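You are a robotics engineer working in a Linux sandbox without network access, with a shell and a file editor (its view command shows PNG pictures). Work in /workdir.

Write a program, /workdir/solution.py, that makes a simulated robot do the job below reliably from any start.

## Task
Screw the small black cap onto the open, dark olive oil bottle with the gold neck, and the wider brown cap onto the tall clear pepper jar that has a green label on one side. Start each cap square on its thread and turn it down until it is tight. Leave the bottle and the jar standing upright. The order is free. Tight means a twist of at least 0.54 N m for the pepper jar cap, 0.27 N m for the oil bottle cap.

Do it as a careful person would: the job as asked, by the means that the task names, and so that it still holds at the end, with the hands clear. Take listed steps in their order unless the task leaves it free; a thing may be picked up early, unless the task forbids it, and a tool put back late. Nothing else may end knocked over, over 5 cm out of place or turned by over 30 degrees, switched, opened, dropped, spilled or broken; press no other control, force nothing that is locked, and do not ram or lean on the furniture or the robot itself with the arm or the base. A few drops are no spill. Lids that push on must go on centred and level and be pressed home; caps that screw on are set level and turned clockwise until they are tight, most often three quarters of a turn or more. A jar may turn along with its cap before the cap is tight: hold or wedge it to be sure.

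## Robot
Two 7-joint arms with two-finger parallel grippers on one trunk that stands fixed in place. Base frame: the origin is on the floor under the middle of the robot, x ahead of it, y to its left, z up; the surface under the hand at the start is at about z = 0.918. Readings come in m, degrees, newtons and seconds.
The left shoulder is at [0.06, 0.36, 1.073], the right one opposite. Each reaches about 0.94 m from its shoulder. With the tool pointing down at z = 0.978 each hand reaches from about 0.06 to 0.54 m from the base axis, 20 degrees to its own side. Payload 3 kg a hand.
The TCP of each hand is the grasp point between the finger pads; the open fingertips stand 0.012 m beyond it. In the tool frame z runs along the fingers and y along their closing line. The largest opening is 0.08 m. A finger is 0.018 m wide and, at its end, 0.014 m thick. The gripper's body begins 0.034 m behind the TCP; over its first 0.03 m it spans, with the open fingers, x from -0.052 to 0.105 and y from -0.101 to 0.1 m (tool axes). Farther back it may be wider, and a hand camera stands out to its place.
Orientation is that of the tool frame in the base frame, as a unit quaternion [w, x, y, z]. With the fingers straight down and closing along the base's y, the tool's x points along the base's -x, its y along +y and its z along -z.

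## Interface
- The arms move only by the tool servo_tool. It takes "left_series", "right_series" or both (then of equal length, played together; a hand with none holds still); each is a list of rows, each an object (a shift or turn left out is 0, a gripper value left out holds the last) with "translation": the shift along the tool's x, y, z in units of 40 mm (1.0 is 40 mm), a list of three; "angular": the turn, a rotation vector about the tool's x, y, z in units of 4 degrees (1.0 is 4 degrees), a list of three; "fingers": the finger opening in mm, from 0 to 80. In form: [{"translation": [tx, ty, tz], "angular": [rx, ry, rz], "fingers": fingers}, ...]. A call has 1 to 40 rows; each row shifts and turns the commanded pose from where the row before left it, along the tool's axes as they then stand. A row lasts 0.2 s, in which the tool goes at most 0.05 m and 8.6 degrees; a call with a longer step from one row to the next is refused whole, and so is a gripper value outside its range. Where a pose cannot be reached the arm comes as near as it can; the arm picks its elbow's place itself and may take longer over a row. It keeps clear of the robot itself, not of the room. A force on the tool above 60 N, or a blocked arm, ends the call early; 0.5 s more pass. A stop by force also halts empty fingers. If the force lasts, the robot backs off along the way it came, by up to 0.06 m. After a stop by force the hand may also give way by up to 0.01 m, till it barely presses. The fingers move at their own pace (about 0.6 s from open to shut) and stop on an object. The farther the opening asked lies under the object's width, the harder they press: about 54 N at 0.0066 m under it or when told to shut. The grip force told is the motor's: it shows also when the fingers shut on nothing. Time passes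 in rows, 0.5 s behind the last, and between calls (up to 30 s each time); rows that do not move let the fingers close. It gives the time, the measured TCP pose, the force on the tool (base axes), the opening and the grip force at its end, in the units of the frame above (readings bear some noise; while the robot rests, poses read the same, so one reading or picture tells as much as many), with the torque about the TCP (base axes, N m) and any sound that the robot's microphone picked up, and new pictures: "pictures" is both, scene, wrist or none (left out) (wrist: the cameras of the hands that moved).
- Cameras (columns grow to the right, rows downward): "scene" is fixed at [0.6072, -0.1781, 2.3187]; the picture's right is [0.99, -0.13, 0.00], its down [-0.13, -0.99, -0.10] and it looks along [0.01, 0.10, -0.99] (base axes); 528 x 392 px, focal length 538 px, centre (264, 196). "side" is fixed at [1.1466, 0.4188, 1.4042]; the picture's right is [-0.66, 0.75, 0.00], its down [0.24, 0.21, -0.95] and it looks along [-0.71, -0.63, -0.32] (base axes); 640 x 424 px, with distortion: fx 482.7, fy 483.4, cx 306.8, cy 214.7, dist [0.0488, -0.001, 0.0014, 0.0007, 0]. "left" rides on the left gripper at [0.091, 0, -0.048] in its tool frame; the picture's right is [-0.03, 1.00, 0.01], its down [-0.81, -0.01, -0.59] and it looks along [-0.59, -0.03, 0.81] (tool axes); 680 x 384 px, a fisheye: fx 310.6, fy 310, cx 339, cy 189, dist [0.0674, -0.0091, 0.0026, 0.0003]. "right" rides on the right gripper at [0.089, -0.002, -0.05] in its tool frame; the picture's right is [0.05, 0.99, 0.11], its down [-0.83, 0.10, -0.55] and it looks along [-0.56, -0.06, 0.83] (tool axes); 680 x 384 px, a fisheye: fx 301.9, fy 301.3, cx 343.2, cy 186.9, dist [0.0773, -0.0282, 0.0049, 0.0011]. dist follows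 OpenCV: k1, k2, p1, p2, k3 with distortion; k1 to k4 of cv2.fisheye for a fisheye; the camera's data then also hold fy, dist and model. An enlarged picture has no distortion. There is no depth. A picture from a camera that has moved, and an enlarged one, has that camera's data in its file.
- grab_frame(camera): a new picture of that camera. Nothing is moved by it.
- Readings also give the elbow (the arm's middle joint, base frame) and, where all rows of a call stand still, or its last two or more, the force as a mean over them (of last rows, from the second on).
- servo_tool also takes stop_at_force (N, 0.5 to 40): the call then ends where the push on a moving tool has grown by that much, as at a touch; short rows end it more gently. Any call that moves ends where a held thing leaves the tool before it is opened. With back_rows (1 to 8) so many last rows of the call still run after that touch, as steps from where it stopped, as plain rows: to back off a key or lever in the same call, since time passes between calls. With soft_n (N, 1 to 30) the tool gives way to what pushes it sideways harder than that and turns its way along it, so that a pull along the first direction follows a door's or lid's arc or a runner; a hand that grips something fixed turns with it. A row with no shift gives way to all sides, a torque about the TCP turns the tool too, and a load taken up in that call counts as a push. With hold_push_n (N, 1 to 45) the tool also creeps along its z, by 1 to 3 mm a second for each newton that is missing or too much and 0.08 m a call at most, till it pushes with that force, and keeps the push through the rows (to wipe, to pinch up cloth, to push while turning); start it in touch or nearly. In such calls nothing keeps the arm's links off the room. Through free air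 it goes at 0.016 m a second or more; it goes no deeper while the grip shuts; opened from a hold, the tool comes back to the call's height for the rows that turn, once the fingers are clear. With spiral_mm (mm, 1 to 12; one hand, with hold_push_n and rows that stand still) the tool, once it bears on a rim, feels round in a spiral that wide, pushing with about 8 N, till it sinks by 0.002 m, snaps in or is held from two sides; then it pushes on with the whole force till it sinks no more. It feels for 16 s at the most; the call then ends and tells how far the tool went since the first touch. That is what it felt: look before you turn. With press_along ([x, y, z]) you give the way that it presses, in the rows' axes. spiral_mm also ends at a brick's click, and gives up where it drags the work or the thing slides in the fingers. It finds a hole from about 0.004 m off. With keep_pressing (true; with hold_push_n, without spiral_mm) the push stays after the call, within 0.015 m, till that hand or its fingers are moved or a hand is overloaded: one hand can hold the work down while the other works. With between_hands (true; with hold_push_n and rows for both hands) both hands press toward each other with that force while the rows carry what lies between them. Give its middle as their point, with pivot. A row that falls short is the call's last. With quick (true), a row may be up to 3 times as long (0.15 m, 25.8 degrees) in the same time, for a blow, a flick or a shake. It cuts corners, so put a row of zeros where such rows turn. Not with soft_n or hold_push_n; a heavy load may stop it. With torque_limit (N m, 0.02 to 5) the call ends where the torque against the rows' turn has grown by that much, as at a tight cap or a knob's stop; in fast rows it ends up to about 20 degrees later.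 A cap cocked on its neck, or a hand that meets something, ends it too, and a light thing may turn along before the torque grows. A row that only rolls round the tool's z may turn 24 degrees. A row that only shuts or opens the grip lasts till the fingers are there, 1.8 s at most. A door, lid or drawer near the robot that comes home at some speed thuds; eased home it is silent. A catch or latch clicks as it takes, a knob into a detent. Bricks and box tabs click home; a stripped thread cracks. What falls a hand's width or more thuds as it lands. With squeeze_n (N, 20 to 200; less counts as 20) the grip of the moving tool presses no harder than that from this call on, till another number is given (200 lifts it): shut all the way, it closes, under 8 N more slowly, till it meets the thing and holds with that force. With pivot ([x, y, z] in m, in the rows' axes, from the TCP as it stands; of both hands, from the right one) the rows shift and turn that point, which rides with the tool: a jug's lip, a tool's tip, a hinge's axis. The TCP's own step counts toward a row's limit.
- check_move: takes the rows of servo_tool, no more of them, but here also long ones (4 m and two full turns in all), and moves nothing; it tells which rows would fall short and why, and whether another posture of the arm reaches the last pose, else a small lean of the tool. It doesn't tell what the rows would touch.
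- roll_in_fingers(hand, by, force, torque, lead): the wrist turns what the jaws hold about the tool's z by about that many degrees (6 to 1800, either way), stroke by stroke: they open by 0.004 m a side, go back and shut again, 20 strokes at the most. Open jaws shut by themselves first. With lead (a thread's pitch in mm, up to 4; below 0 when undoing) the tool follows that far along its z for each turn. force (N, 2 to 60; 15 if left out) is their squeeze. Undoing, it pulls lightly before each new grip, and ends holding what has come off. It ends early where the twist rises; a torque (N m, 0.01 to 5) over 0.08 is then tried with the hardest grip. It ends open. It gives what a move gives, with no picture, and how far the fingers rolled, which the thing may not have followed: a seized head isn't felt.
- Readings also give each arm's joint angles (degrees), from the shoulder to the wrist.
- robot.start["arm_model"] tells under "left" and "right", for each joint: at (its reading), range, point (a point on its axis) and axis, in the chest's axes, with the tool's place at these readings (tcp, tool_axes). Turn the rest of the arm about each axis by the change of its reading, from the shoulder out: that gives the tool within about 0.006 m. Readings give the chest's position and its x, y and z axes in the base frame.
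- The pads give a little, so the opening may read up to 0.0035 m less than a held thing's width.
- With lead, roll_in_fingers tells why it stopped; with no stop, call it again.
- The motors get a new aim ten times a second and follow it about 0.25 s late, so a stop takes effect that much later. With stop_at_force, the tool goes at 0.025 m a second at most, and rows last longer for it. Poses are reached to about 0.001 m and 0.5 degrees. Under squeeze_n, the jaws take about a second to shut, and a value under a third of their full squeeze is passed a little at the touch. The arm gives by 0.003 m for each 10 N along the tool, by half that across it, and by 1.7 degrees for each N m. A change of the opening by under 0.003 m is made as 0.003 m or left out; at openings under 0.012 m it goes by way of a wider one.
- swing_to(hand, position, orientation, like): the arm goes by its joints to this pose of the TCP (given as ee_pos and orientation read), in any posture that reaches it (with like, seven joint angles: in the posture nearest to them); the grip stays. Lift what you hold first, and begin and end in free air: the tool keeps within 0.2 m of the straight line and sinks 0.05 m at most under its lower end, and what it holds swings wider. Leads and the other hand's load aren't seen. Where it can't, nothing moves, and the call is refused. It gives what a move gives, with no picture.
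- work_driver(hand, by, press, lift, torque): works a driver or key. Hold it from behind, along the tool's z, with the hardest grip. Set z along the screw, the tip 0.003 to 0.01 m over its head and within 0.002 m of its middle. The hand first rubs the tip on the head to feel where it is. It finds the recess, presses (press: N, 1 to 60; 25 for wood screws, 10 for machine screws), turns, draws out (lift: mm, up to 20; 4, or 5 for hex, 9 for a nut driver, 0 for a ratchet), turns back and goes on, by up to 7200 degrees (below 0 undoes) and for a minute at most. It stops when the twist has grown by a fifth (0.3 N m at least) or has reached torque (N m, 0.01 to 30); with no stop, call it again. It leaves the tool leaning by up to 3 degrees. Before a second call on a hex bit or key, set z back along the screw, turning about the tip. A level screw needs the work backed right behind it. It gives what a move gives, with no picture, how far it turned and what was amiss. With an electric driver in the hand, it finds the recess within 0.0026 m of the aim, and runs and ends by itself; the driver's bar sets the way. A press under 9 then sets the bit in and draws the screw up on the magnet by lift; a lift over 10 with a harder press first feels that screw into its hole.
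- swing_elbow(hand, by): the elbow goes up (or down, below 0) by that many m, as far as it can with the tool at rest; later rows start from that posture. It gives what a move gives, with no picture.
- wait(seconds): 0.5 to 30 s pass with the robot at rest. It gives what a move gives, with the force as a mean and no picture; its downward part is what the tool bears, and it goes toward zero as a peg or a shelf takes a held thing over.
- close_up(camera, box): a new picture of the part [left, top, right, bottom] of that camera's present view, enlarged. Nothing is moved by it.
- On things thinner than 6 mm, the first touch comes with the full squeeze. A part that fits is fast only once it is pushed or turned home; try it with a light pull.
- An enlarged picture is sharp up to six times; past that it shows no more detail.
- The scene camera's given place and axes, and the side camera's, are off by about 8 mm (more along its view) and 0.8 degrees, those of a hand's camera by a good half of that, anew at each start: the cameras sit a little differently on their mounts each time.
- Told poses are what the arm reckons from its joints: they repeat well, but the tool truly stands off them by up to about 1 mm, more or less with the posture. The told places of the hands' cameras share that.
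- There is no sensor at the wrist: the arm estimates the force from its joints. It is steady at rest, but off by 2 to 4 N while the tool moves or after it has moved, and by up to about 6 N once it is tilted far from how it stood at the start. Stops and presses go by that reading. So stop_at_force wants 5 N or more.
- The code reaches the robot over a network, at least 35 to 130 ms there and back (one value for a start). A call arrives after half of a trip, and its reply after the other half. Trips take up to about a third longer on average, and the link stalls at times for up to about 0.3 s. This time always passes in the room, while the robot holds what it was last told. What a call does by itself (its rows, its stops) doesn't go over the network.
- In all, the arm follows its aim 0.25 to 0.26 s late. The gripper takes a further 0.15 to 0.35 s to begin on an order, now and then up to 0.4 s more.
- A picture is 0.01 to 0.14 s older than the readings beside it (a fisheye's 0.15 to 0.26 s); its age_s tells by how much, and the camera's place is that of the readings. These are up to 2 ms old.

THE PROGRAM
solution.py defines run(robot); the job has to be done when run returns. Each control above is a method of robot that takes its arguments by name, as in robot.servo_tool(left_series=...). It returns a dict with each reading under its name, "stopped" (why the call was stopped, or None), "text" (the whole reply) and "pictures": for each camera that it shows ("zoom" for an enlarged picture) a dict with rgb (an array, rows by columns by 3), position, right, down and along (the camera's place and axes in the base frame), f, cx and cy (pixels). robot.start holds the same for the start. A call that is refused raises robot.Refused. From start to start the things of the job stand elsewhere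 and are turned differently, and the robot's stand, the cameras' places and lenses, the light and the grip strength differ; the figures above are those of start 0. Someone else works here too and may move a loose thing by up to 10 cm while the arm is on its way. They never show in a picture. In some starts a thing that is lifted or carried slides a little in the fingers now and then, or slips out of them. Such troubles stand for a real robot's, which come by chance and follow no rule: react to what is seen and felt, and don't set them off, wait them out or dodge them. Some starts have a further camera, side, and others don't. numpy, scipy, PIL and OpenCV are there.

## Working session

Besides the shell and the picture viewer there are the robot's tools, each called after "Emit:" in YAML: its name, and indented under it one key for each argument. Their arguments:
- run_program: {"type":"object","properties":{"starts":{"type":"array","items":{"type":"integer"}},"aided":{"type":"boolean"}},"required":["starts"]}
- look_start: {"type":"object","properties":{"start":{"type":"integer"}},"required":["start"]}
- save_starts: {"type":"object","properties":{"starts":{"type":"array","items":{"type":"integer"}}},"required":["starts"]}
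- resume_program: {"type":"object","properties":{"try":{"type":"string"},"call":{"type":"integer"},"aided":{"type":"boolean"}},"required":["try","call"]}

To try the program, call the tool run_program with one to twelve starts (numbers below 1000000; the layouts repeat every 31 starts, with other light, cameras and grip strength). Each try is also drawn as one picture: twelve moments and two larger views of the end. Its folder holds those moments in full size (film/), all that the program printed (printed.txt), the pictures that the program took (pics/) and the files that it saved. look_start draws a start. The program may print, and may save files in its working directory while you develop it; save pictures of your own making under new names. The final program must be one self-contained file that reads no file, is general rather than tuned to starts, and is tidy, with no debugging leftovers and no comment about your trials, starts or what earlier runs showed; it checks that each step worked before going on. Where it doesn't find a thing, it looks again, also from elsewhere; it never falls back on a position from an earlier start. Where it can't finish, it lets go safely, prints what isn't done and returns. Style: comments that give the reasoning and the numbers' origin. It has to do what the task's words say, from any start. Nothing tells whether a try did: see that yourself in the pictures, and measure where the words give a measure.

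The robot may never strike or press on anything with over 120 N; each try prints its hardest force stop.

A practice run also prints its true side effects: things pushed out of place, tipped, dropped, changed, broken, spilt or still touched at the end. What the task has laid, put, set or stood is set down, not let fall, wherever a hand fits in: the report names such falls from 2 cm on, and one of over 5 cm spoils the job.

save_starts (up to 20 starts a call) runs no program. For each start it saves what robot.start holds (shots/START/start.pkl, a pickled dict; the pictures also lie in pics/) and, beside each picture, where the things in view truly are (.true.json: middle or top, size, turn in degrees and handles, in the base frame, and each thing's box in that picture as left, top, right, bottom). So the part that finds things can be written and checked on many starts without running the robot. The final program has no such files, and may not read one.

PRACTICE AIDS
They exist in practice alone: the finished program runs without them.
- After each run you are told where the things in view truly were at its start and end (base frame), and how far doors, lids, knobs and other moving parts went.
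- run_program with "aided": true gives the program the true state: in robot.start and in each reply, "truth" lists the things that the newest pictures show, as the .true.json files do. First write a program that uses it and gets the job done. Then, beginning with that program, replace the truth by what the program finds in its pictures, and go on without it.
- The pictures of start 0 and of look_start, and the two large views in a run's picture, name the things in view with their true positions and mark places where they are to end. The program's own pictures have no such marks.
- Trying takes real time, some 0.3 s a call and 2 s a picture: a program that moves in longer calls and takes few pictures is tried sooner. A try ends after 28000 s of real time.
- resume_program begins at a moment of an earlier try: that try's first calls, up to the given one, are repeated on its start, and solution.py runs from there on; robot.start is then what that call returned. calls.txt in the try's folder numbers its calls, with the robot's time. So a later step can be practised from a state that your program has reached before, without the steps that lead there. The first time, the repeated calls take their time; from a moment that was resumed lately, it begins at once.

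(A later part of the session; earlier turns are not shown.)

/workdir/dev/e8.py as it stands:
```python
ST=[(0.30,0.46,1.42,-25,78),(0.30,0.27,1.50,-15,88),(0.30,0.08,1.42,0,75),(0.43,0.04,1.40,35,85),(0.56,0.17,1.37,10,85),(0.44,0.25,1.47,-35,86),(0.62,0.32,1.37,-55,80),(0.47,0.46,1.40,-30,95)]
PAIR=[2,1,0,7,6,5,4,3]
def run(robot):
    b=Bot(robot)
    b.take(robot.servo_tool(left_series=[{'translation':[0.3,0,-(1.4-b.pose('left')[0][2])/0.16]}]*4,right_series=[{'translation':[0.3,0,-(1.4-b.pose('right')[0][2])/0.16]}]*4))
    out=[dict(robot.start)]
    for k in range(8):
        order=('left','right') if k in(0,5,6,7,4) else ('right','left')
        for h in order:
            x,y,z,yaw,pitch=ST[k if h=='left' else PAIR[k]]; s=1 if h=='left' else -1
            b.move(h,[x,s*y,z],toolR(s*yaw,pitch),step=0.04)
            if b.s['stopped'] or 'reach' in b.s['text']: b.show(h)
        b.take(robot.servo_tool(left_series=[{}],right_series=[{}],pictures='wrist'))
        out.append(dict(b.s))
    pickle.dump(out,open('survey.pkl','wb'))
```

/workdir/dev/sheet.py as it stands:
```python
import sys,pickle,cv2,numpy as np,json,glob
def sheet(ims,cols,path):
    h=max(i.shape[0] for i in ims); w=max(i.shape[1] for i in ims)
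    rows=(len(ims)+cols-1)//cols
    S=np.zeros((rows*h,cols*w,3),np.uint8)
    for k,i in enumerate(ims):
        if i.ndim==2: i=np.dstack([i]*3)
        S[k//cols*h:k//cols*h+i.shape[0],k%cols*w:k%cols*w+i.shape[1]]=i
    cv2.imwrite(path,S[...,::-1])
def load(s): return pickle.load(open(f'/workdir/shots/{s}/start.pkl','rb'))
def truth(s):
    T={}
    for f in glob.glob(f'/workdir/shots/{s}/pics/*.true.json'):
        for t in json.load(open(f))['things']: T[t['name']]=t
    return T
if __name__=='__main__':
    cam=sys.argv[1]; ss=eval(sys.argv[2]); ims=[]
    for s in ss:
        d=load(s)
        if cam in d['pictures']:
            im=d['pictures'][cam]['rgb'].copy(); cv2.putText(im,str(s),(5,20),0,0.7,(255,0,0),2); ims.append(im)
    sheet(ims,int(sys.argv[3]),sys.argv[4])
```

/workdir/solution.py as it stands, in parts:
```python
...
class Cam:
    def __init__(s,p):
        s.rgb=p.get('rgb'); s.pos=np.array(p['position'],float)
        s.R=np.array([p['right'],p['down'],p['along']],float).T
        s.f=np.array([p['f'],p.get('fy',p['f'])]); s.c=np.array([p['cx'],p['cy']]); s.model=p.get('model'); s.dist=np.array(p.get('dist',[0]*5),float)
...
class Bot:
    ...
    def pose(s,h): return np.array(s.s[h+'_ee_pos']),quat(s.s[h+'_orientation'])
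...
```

```bash
cd /workdir; mkdir -p src
cat > src/10_head.py <<'E'
"""Screw the two loose caps onto the olive oil bottle and the pepper jar.

The hand cameras first survey the counter: that calibrates their mounts, finds the four things and
maps what stands round them.  Then, for each vessel: carry it to a spot that both arms can work
at (only if they cannot where it stands), set its cap on, hold its body with one hand while the
other turns the cap to its stop, and put it back.  Every pose is chosen from many candidates by
its clearance and its joint margins, and every thing is measured afresh before it is touched.

Lengths are in metres and angles in degrees unless a name says otherwise.
"""
import itertools

import cv2
import numpy as np
from scipy import ndimage, sparse
from scipy.optimize import least_squares
from scipy.sparse.csgraph import dijkstra
from scipy.spatial import cKDTree
from scipy.spatial.transform import Rotation

HANDS = ("left", "right")
OTHER = {"left": "right", "right": "left"}
UP = np.array([0.0, 0.0, 1.0])


class Trouble(Exception):
    """A step did not work; the caller lets go, looks again and makes a new plan."""


# ---------------------------------------------------------------------------------------------
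# Small geometry.  Everything broadcasts over leading axes, so thousands of poses go at once.
# ---------------------------------------------------------------------------------------------

def dot(a, b):
    return np.einsum("...i,...i->...", a, b)


def norm(v):
    return np.sqrt(dot(v, v))


def unit(v):
    return v / (norm(v)[..., None] + 1e-12)


def vec(*parts):
    return np.stack(np.broadcast_arrays(*parts), -1).astype(float)


def wrap(angle, period=360):
    return (angle + period / 2) % period - period / 2


def heading(yaw):
    return vec(np.cos(np.radians(yaw)), np.sin(np.radians(yaw)), 0)


def bearing(v):
    return np.degrees(np.arctan2(v[..., 1], v[..., 0]))


def turned(v, axis, angle):
    c, s = np.cos(np.radians(angle))[..., None], np.sin(np.radians(angle))[..., None]
    return v * c + np.cross(axis, v) * s + axis * dot(axis, v)[..., None] * (1 - c)


def tool_axes(yaw, pitch, flip=1):
    """Tool frame with a level closing line, pointing to `yaw` and `pitch` under the horizon.

    With flip = 1 the camera is on the lower (or rear) side, with flip = -1 opposite.
    """
    yaw, pitch, flip = np.broadcast_arrays(yaw, pitch, flip)
    y = heading(yaw + 90.0)
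    z = turned(heading(yaw), y, pitch)
    y = y * flip[..., None]
    return np.stack([np.cross(y, z), y, z], -1)


E
cat > src/30_camera.py <<'E'
# ---------------------------------------------------------------------------------------------
# Cameras
# ---------------------------------------------------------------------------------------------

class View:
    """One picture of a hand camera (fisheye, or a pinhole close-up) with its pose."""

    def __init__(self, picture, hand):
        self.hand = hand
        self.rgb = np.ascontiguousarray(picture["rgb"], np.uint8)
        self.size = np.array(self.rgb.shape[1::-1])
        self.focal = np.array([picture["f"], picture.get("fy", picture["f"])], float)
        self.centre = np.array([picture["cx"], picture["cy"]]) - 0.5  # as a pixel index
        self.fisheye = picture["dist"] if picture.get("model") == "fisheye" else None
        axes = np.array([picture["right"], picture["down"], picture["along"]], float).T
        self.told = np.array(picture["position"], float), Rotation.from_matrix(axes).as_matrix()
        self.pos, self.axes = self.told
        self.free = np.ones(self.rgb.shape[:2], np.float32)  # 0 where the robot hides the room

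    def remount(self, mount):
        """Correct the told pose by a shift (m) and a turn (rad), both in the camera's axes."""
        pos, axes = self.told
        self.pos = pos + axes @ mount[:3]
        self.axes = axes @ Rotation.from_rotvec(mount[3:]).as_matrix()

    def project(self, points):
        c = (points - self.pos) @ self.axes
        if self.fisheye is None:
            return c[..., :2] / np.maximum(c[..., 2:], 1e-3) * self.focal + self.centre
        r = np.hypot(c[..., 0], c[..., 1]) + 1e-12
        t = np.minimum(np.arctan2(r, c[..., 2]), 1.5)
        k, t2 = self.fisheye, t * t
        t = t * (1 + t2 * (k[0] + t2 * (k[1] + t2 * (k[2] + t2 * k[3]))))
        return c[..., :2] * (t / r)[..., None] * self.focal + self.centre

    def local_rays(self, pixels):
        flat = (np.asarray(pixels, float) - self.centre) / self.focal
        if self.fisheye is not None and flat.size:
            flat = cv2.fisheye.undistortPoints(flat.reshape(-1, 1, 2), np.eye(3),
                                               np.array(self.fisheye, float)).reshape(flat.shape)
        return unit(vec(flat[..., 0], flat[..., 1], 1))

    def rays(self, pixels):
        return self.local_rays(pixels) @ self.axes.T

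    def hide(self, centres, radii):
        """Mark what the robot's spheres cover, and the fisheye's dark corners, as unseen."""
        step = 4
        rows, cols = np.mgrid[0:self.size[1]:step, 0:self.size[0]:step] + (step - 1) / 2
        rays = self.rays(vec(cols, rows))
        to = centres - self.pos
        apart = norm(to) > radii + 0.015  # leaves out the spheres of the camera's own housing
        edge = np.sqrt(dot(to, to)[apart] - radii[apart] ** 2)
        free = (rays @ to[apart].T < edge).all(-1) & (rays @ self.axes[:, 2] > np.cos(0.98))
        self.free = cv2.resize(free.astype(np.float32), tuple(map(int, self.size)))


def sample(image, pixels):
    """Bilinear values of a float image at any array of pixels; 0 outside of it."""
    flat = np.asarray(pixels, np.float32).reshape(-1, 2)
    padded = np.pad(flat, ((0, 1024 - len(flat) % 1024), (0, 0))).reshape(-1, 1024, 2)
    values = cv2.remap(image, padded, None, cv2.INTER_LINEAR)
    return values.reshape(-1, *image.shape[2:])[:len(flat)].reshape(pixels.shape[:-1] + image.shape[2:])


def calibrate(views):
    """Find how both cameras truly sit on their hands, and the room points that show it.

    The arm's poses are good to 1 mm but the mounts only to 5 mm and 0.5 degrees.  Rays to the
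    same feature from two poses must meet, which fixes the six unknowns of each mount.
    """
    sift = cv2.SIFT_create(1500, contrastThreshold=0.015)
    found = []
    for view in views:
        grey = cv2.cvtColor(view.rgb, cv2.COLOR_RGB2GRAY)
        mask = cv2.erode((view.free > 0.9).astype(np.uint8), np.ones((9, 9)))
        keys, codes = sift.detectAndCompute(np.sqrt(grey * 255.0).astype(np.uint8), mask)
        # SIFT doubles the picture first, which shifts its key points by a quarter pixel.
        found.append((view.local_rays(np.array([k.pt for k in keys]).reshape(-1, 2) - 0.25), codes))
    pairs = []
    for (i, (rays_i, codes_i)), (j, (rays_j, codes_j)) in itertools.combinations(enumerate(found), 2):
        if min(len(rays_i), len(rays_j)) > 2 and norm(views[i].pos - views[j].pos) > 0.04:
            pairs += [(i, j, rays_i[m.queryIdx], rays_j[m.trainIdx])
                      for m, second in cv2.BFMatcher().knnMatch(codes_i, codes_j, 2)
                      if m.distance < 0.75 * second.distance]
    if len(pairs) < 100:
        raise Trouble("the hand cameras show too little to be calibrated")
    first, second, ray_a, ray_b = map(np.array, zip(*pairs))

    def meet(mounts):
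        for view in views:
            view.remount(mounts.reshape(2, 6)[HANDS.index(view.hand)])
        pos, axes = np.array([v.pos for v in views]), np.array([v.axes for v in views])
        a, b = dot(axes[first], ray_a[:, None]), dot(axes[second], ray_b[:, None])
        base, n = pos[second] - pos[first], np.cross(a, b)
        miss = dot(base, n) / np.hypot(norm(np.cross(base, a)), norm(np.cross(base, b)))
        depth = dot(np.cross(base, b), n) / (dot(n, n) + 1e-12)
        return miss, depth, pos[first] + a * depth[:, None]

    spread = np.tile([0.005] * 3 + [0.008] * 3, 2)
    mounts = np.zeros(12)
    for scale in (0.008, 0.003, 0.001):  # radians; a pixel is about 0.003
        miss, depth, _ = meet(mounts)
        good = (abs(miss) < 4 * scale) & (depth > 0.08)
        mounts = least_squares(lambda m: np.r_[meet(m)[0][good] / scale, m / spread], mounts,
                               x_scale=spread, loss="soft_l1").x
    miss, depth, points = meet(mounts)
    calibrate.info=(len(miss),(abs(miss)<0.003).sum(),np.median(abs(miss[abs(miss)<0.004])))
    return dict(zip(HANDS, mounts.reshape(2, 6))), points[(abs(miss) < 0.002) & (depth > 0.08)]


E
cat > src/20_arm.py <<'E'
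# ---------------------------------------------------------------------------------------------
# The arms.  Lengths and ranges are those of robot.start["arm_model"]; the left arm's readings
# are those of a mirrored right arm.
# ---------------------------------------------------------------------------------------------

UPPER_ARM, ELBOW_OFFSET, FOREARM, WRIST_OFFSET, WRIST_TO_TCP = 0.316, 0.0825, 0.384, 0.088, 0.2071
LOW = np.array([-164.0, -99, -164, 27, -164, -33, -209])  # at 27 the elbow is stretched
HIGH = np.array([164.0, 99, 164, 174, 164, 179, 119])
MIRROR = {"left": np.array([1.0, -1, 1]), "right": np.ones(3)}
SHOULDER = np.array([0.06, -0.36, 1.073])

# Spheres (x, y, z, radius) round the hand in tool axes, from the data sheet and side pictures.
HAND_SPHERES = np.array(
    [(0, y, -0.053, 0.023) for y in (-0.082, -0.055, -0.028, 0, 0.028, 0.055, 0.082)]  # palm
    + [(0, y, -0.082, 0.033) for y in (-0.075, -0.038, 0, 0.038, 0.075)]  # housing
    + [(-0.038, 0, -0.074, 0.021), (-0.038, 0, -0.095, 0.021)]  # box on its back
    + [(0.091, 0, -0.056, 0.026), (0.06, 0, -0.085, 0.016)]  # camera and its stalk
    + [(0, y, -0.122, 0.036) for y in (-0.058, 0.058)]  # grip and plug on the flange
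    + [(0, 0, z, 0.051) for z in (-0.135, -0.17, -0.205, -0.245)])  # last link
FINGER_SPHERES = 4  # these come first in body()
PALM_SPHERES = FINGER_SPHERES + 14  # up to here the spheres are close to what the hand holds


def links(hand, q):
    """Joint axes, elbow, wrist, TCP and tool axes for the postures q."""
    a1 = np.broadcast_to(UP, q.shape[:-1] + (3,))
    axes = [a1, heading(q[..., 0] + 90)]
    for joint in range(1, 6):
        axes.append(turned(axes[-2], axes[-1], q[..., joint]))
    _, _, a3, a4, a5, a6, z = axes
    elbow = SHOULDER + UPPER_ARM * a3 + ELBOW_OFFSET * np.cross(a4, a3)
    wrist = elbow - ELBOW_OFFSET * np.cross(a4, a5) + FOREARM * a5
    back = np.cross(a6, z)
    tcp = wrist - WRIST_OFFSET * back + WRIST_TO_TCP * z
    m = MIRROR[hand]
    x, z = turned(back, z, q[..., 6]) * m, z * m
    return np.stack(axes, -2) * m, elbow * m, wrist * m, tcp * m, np.stack([x, np.cross(z, x), z], -1)


def tool_pose(hand, q):
    return links(hand, q)[3:]


def body(hand, q, gap=0.08):
    """Centres and radii of spheres that cover fingers, hand and arm, in that order."""
    axes, elbow, wrist, tcp, tool = links(hand, q)
    _, a2, a3, a4, a5, a6, _ = np.moveaxis(axes, -2, 0)
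    side = a6 * MIRROR[hand][1]  # the forearm bows out to the same side on both arms
    shoulder = SHOULDER * MIRROR[hand]
    fingers = [(0, s * (gap / 2 + y), z, r) for s in (-1, 1)
               for y, z, r in ((0.007, 0.002, 0.012), (0.016, -0.021, 0.015))]
    local = np.vstack([fingers, HAND_SPHERES])
    arm = [(wrist, 0.058), (wrist + 0.075 * side, 0.06),
           ((wrist + tcp - WRIST_TO_TCP * tool[..., 2]) / 2, 0.055)]
    arm += [(wrist - along * a5 + out * side, r) for along, out, r in
            ((0.07, 0.08, 0.05), (0.13, 0.07, 0.045), (0.19, 0.03, 0.06), (0.25, 0, 0.062), (0.31, 0, 0.065))]
    arm += [(elbow + out * a4, 0.068) for out in (-0.05, 0.05)]
    arm += [(shoulder + along * a3, 0.07) for along in (0.27, 0.19, 0.11)]
    arm += [(shoulder + out * a2, 0.07) for out in (-0.06, 0.06)]
    centres = np.concatenate([tcp[..., None, :] + local[:, :3] @ np.swapaxes(tool, -1, -2),
                              np.stack([c for c, _ in arm], -2)], -2)
    return centres, np.r_[local[:, 3], [r for _, r in arm]]


def postures(hand, tcp, tool, step=8):
    """All postures for n poses, with the last joint in steps: (index of the pose, angles).

    The last joint's angle fixes the wrist, its distance fixes the elbow's bend, and the rest
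    follows in closed form, with two branches at the wrist and two at the shoulder.
    """
    m = MIRROR[hand]
    index, q7 = (a.ravel() for a in np.meshgrid(np.arange(len(tool)), np.arange(LOW[6] + 3, HIGH[6], step)))
    z = (tool[..., 2] * m)[index]
    back = turned((tool[..., 0] * m)[index], z, -q7)
    wrist = np.broadcast_to(tcp * m, (len(tool), 3))[index] - SHOULDER - WRIST_TO_TCP * z + WRIST_OFFSET * back
    upper, fore = np.hypot(UPPER_ARM, ELBOW_OFFSET), np.hypot(FOREARM, ELBOW_OFFSET)
    near = (norm(wrist) < upper + fore) & (norm(wrist) > 0.2)
    index, q7, z, back, wrist = (a[near] for a in (index, q7, z, back, wrist))
    span, a6 = norm(wrist), np.cross(z, back)
    kinks = np.arctan2(ELBOW_OFFSET, [UPPER_ARM, FOREARM])
    q4 = np.pi - np.arccos((upper ** 2 + fore ** 2 - span ** 2) / (2 * upper * fore)) + kinks.sum()
    cone = np.arccos((fore ** 2 + span ** 2 - upper ** 2) / (2 * fore * span)) + kinks[1]
    u, v = -dot(wrist, back), dot(wrist, z)
    ratio = span * np.cos(cone) / np.hypot(u, v)
    found = []
    for wrist_branch, shoulder_branch in itertools.product((1, -1), repeat=2):
        q6 = np.arctan2(u, v) + wrist_branch * np.arccos(np.clip(ratio, -1, 1))
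        a5 = turned(z, a6, -np.degrees(q6))
        a4 = unit(np.cross(wrist, a5))
        a3 = turned(a5, a4, -np.degrees(q4))
        q1 = bearing(shoulder_branch * a3)
        a2 = heading(q1 + 90)
        rest = vec(shoulder_branch * np.arccos(np.clip(a3[:, 2], -1, 1)),
                   np.arctan2(dot(np.cross(a2, a4), a3), dot(a2, a4)), q4,
                   np.arctan2(dot(np.cross(a4, a6), a5), dot(a4, a6)), q6)
        q = np.c_[q1, wrap(np.degrees(rest)), q7]
        ok = (abs(ratio) <= 1) & (slack(q) > 0)
        found.append((index[ok], q[ok]))
    return tuple(np.concatenate(part) for part in zip(*found))


def slack(q):
    """Degrees that are left to the nearest end of a joint's range."""
    return np.minimum(q - LOW, HIGH - q).min(-1)


def follow(hand, q, tcp, tool):
    """The posture in which a short straight move from q to a pose ends, and by how much it misses.

    servo_tool moves the joints about as little as it can, so this takes least-squares steps too.
    """
    handed = MIRROR[hand][1]
    shoulder = SHOULDER * MIRROR[hand]
    for last in (False, False, False, True):
        axes, elbow, wrist, now, now_tool = links(hand, q)
        twist = np.cross(now_tool, tool, axis=-2).sum(-1) / 2
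        if last:
            return q, norm(tcp - now) + 0.1 * norm(twist)
        levers = np.stack([now - shoulder] * 3 + [now - elbow, now - wrist, now - wrist, 0 * now], -2)
        jacobian = handed * np.concatenate([np.cross(axes, levers), axes], -1)
        error = np.concatenate([tcp - now, twist], -1)[..., None]
        step = jacobian @ np.linalg.solve(np.swapaxes(jacobian, -1, -2) @ jacobian + 1e-5 * np.eye(6), error)
        q = q + np.clip(np.degrees(step[..., 0]), -20, 20)


E
cat > dev/lib.py <<'E'
import glob,pickle,json,sys,time
for f in sorted(glob.glob('/workdir/src/*.py')): exec(compile(open(f).read(),f,'exec'))
sys.path.insert(0,'/workdir/dev')
from sheet import sheet,truth
np.set_printoptions(precision=4,suppress=True,linewidth=200)
STARTS=[0,1,2,3,4,5,6,7,8,9,10,11,12,14,17,18,19,20,21,22,24,25,27,29]
def survey(s):
    d=pickle.load(open(glob.glob(f'/workdir/runs/01[45]_start{s}/survey.pkl')[0],'rb')); V=[]
    for r in d:
        sp=[body(h,np.array(r[h+'_joint angles'])) for h in HANDS]
        for h in HANDS:
            v=View(r['pictures'][h],h); v.hide(np.vstack([c for c,_ in sp]),np.concatenate([x for _,x in sp])+0.003); V.append(v)
    return V
def calibrated(s):
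    V=survey(s); M=pickle.load(open('/workdir/out/mounts.pkl','rb'))[s]
    for v in V: v.remount(M[v.hand])
    return V
E
cat > dev/t2.py <<'E'
exec(open('/workdir/dev/lib.py').read())
q=np.array([[15.74, -8.69, 7.12, 94.45, 1.08, 94.27, 22.84]]); p,R=tool_pose('left',q); print(p)
i,Q=postures('left',p,R); print(len(Q),abs(tool_pose('left',Q)[0]-p).max())
print(follow('right',np.array([1.3, -39.3, 38.7, 164.8, 150.9, 36.5, -135.5]),np.array([0.4478,-0.0644,1.0492]),tool_axes(45,15)),[-8.0, -26.7, 47.0, 155.2, 157.7, 37.0, -145.1])
q=np.array([14.6, -13.4, 9.9, 121.5, 2.5, 71.6, -3.3])
for a in range(10): q,e=follow('left',q,np.array([.5,.15,1.15]),tool_axes(-27-a*10,90))
print(q,[22.9, -13.0, 2.3, 121.2, 0.7, 71.8, -92.0])
M={}
for s in STARTS:
    V=survey(s); t=time.time(); m,P=calibrate(V); M[s]=m
    print(s,calibrate.info,(m['left']*1000).round(1),(m['right']*1000).round(1),round(time.time()-t,1))
    if s<3:
        for sub in (V[:10],V[8:]):
            m,P=calibrate(sub); print('    ',calibrate.info,(m['left']*1000).round(1),(m['right']*1000).round(1))
pickle.dump(M,open('/workdir/out/mounts.pkl','wb'))
sheet([(v.rgb*(0.4+0.6*v.free[...,None])).astype(np.uint8) for v in V[14:18]],2,'/workdir/out/a.png')
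E
python dev/t2.py | sed 's/np.int64//g; s/np.float64//g'
```

```text
[[0.5167 0.1592 1.3007]]
34 7.285283487590277e-12
(array([  -7.7777,  -26.6296,   46.6637,  155.2522,  157.2774,   36.9765, -145.0631]), (2.324428688005173e-08)) [-8.0, -26.7, 47.0, 155.2, 157.7, 37.0, -145.1]
[ 23.0368 -13.0508   2.2678 121.3569   0.5393  71.6847 -91.9234] [22.9, -13.0, 2.3, 121.2, 0.7, 71.8, -92.0]
0 (8230, (3819), (0.0008963276826748773)) [-0.7  3.3  6.1 -2.9  1.5 -5.4] [ 1.2 -5.1  0.3 -4.4  5.4  6. ] 2.3
     (2526, (1170), (0.0008941439398460315)) [ 0.5  4.4  6.5 -2.1  0.8 -4.1] [ 3.7 -4.1  1.1 -3.7  4.   7.3]
     (2240, (1018), (0.000940880634104377)) [-1.1  1.6  7.2 -3.   2.  -5.9] [ 0.6 -6.8  0.5 -4.5  6.4  5.2]
1 (7615, (3333), (0.0010554078596451725)) [ 1.6 -1.  -1.6  7.6 -0.3 -4.7] [ 3.1  2.  -2.7 -3.9 -7.1  4.7] 2.1
     (2345, (1026), (0.0010217554226932568)) [ 1.5  0.3 -2.2  8.7  0.5 -4.9] [ 3.2  3.7 -3.7 -2.6 -6.   4.6]
     (2108, (924), (0.001054744553041093)) [ 2.4  0.3 -2.3  7.9 -0.8 -4.5] [ 4.2  3.2 -4.1 -3.1 -9.5  6. ]
2 (8510, (3832), (0.0009664406149921803)) [ 0.6 -1.8  7.7  0.7 -0.9 -3.5] [ 4.7 -1.7  4.9  3.9 -4.5 -9.2] 2.3
     (2480, (1099), (0.0009243870441126502)) [-1.2 -2.6  6.6  0.2  0.6 -4. ] [ 4.  -2.6  4.6  3.4 -4.3 -9.9]
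     (2406, (1061), (0.0009445662913595546)) [ 1.4 -2.1  8.5  0.5 -2.4 -2.5] [ 5.4 -2.3  5.5  3.7 -6.  -8. ]
3 (9957, (5000), (0.0008825725801208652)) [-0.9  4.5 -2.1  7.6  2.8  4.6] [-2.6 -3.2 -7.3 -3.4 -1.9  2.6] 2.3
4 (9263, (4321), (0.0008678538729803565)) [ 0.2  1.4 -1.6  1.7 -8.3  0.4] [-8.1 -2.5 -0.7 -0.3 -0.1 -7.4] 1.7
5 (8035, (3786), (0.001151061937498097)) [-2.9 -3.7 10.3  2.7  7.3 -0.7] [-0.9  0.4  3.2  3.3 -1.3 -2.1] 1.7
6 (8861, (4386), (0.0009037673016616831)) [-2.2  0.9 -2.6 -6.4 -7.9 -5.4] [-5.3 -0.9 -1.3 -5.5  1.1 -1.1] 2.1
7 (8308, (3363), (0.0010349087010063337)) [-0.  -0.3 -9.  -8.7  2.4 -7.3] [-3.1  1.4 -4.2  3.3  1.7  2.9] 1.7
8 (7426, (3544), (0.0010007091223766997)) [-1.3 -3.7 -3.4 -0.  -8.4 -4.2] [-0.4  0.4 -6.5 -4.5 -2.3  7.6] 1.6
9 (7463, (3149), (0.0010059825620481468)) [-2.8 -3.8 12.9  2.2 -8.  -5.1] [-1.3  0.4 10.8 -5.6  3.  -2.5] 2.1
10 (7903, (3362), (0.0009574943160046834)) [ 5.1  1.3  8.8  8.4 -0.7 -5.9] [-0.5  1.4 -1.5  6.3 -8.2  3.9] 1.8
11 (7626, (3513), (0.0008884428992565869)) [ 1.8  1.  10.9 -1.   9.9  1.9] [ 3.   1.1  4.1  1.4 -3.9  5.1] 2.0
12 (8369, (3675), (0.0009270480006307505)) [-2.1 -1.2 -9.6  4.4 -0.8  1.5] [1.4 1.6 5.2 2.6 4.  1.5] 1.8
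14 (8456, (3516), (0.0010961867886874973)) [-1.3  0.   5.2  0.5 -1.8 -2.2] [ 2.  -4.3  5.3 -5.8 -3.5 -0.6] 2.1
17 (8757, (4124), (0.0009545634069120926)) [ -3.8  -1.7 -10.    3.1  -1.7   1.3] [ 5.9 -0.  -3.1  4.   1.7  1.1] 2.2
18 (7500, (3187), (0.0010392661477270713)) [ 2.3 -1.6  3.5  4.7 -1.  -0. ] [ 1.  -1.7  5.6  0.9 -8.7  7.8] 1.9
19 (9594, (5018), (0.0008396820283010572)) [-4.9  2.   8.1  6.8  3.8  8.7] [-3.6  1.5  1.2 -2.6  1.3  4.5] 2.3
20 (7948, (3399), (0.0009950866502085852)) [ 2.1 -3.3 -5.2  4.2 -0.3 -7.5] [-0.4 -1.5 -5.9 -3.5 -0.  10.9] 2.2
21 (8943, (3849), (0.001046814729997638)) [ -1.7   3.3 -12.   -3.6   0.5  -1.6] [ 2.5  2.7 -8.6  0.4 -1.   0.9] 2.1
22 (7850, (3409), (0.0010541709209439792)) [ 1.9 -0.1 -9.6 -4.4  1.8 -3.1] [ 0.9 -2.2 -0.2 -5.8  0.7  9.2] 2.1
24 (7790, (3444), (0.000924464807269126)) [-1.7  0.9 -5.6 -2.  -4.5 -0.8] [ 0.7 -6.1 -5.  -0.1  3.9 -3.5] 2.3
25 (7538, (3578), (0.001086347745846909)) [-1.1  0.5  1.8  7.5 -2.9  4.9] [ 1.4 -4.   5.6  1.1 -0.9 -7.1] 1.7
27 (7867, (4108), (0.0009457396219682726)) [-5.8  0.7  0.   1.8  0.1  3.8] [ 2.9  2.1  6.5  3.4 -7.3 -3.7] 2.0
29 (8649, (3823), (0.001181419092892929)) [ 3.8  7.5 -6.6  0.6  1.8 -4.7] [-0.   0.3  1.6  1.9 10.9  2.5] 2.4
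```

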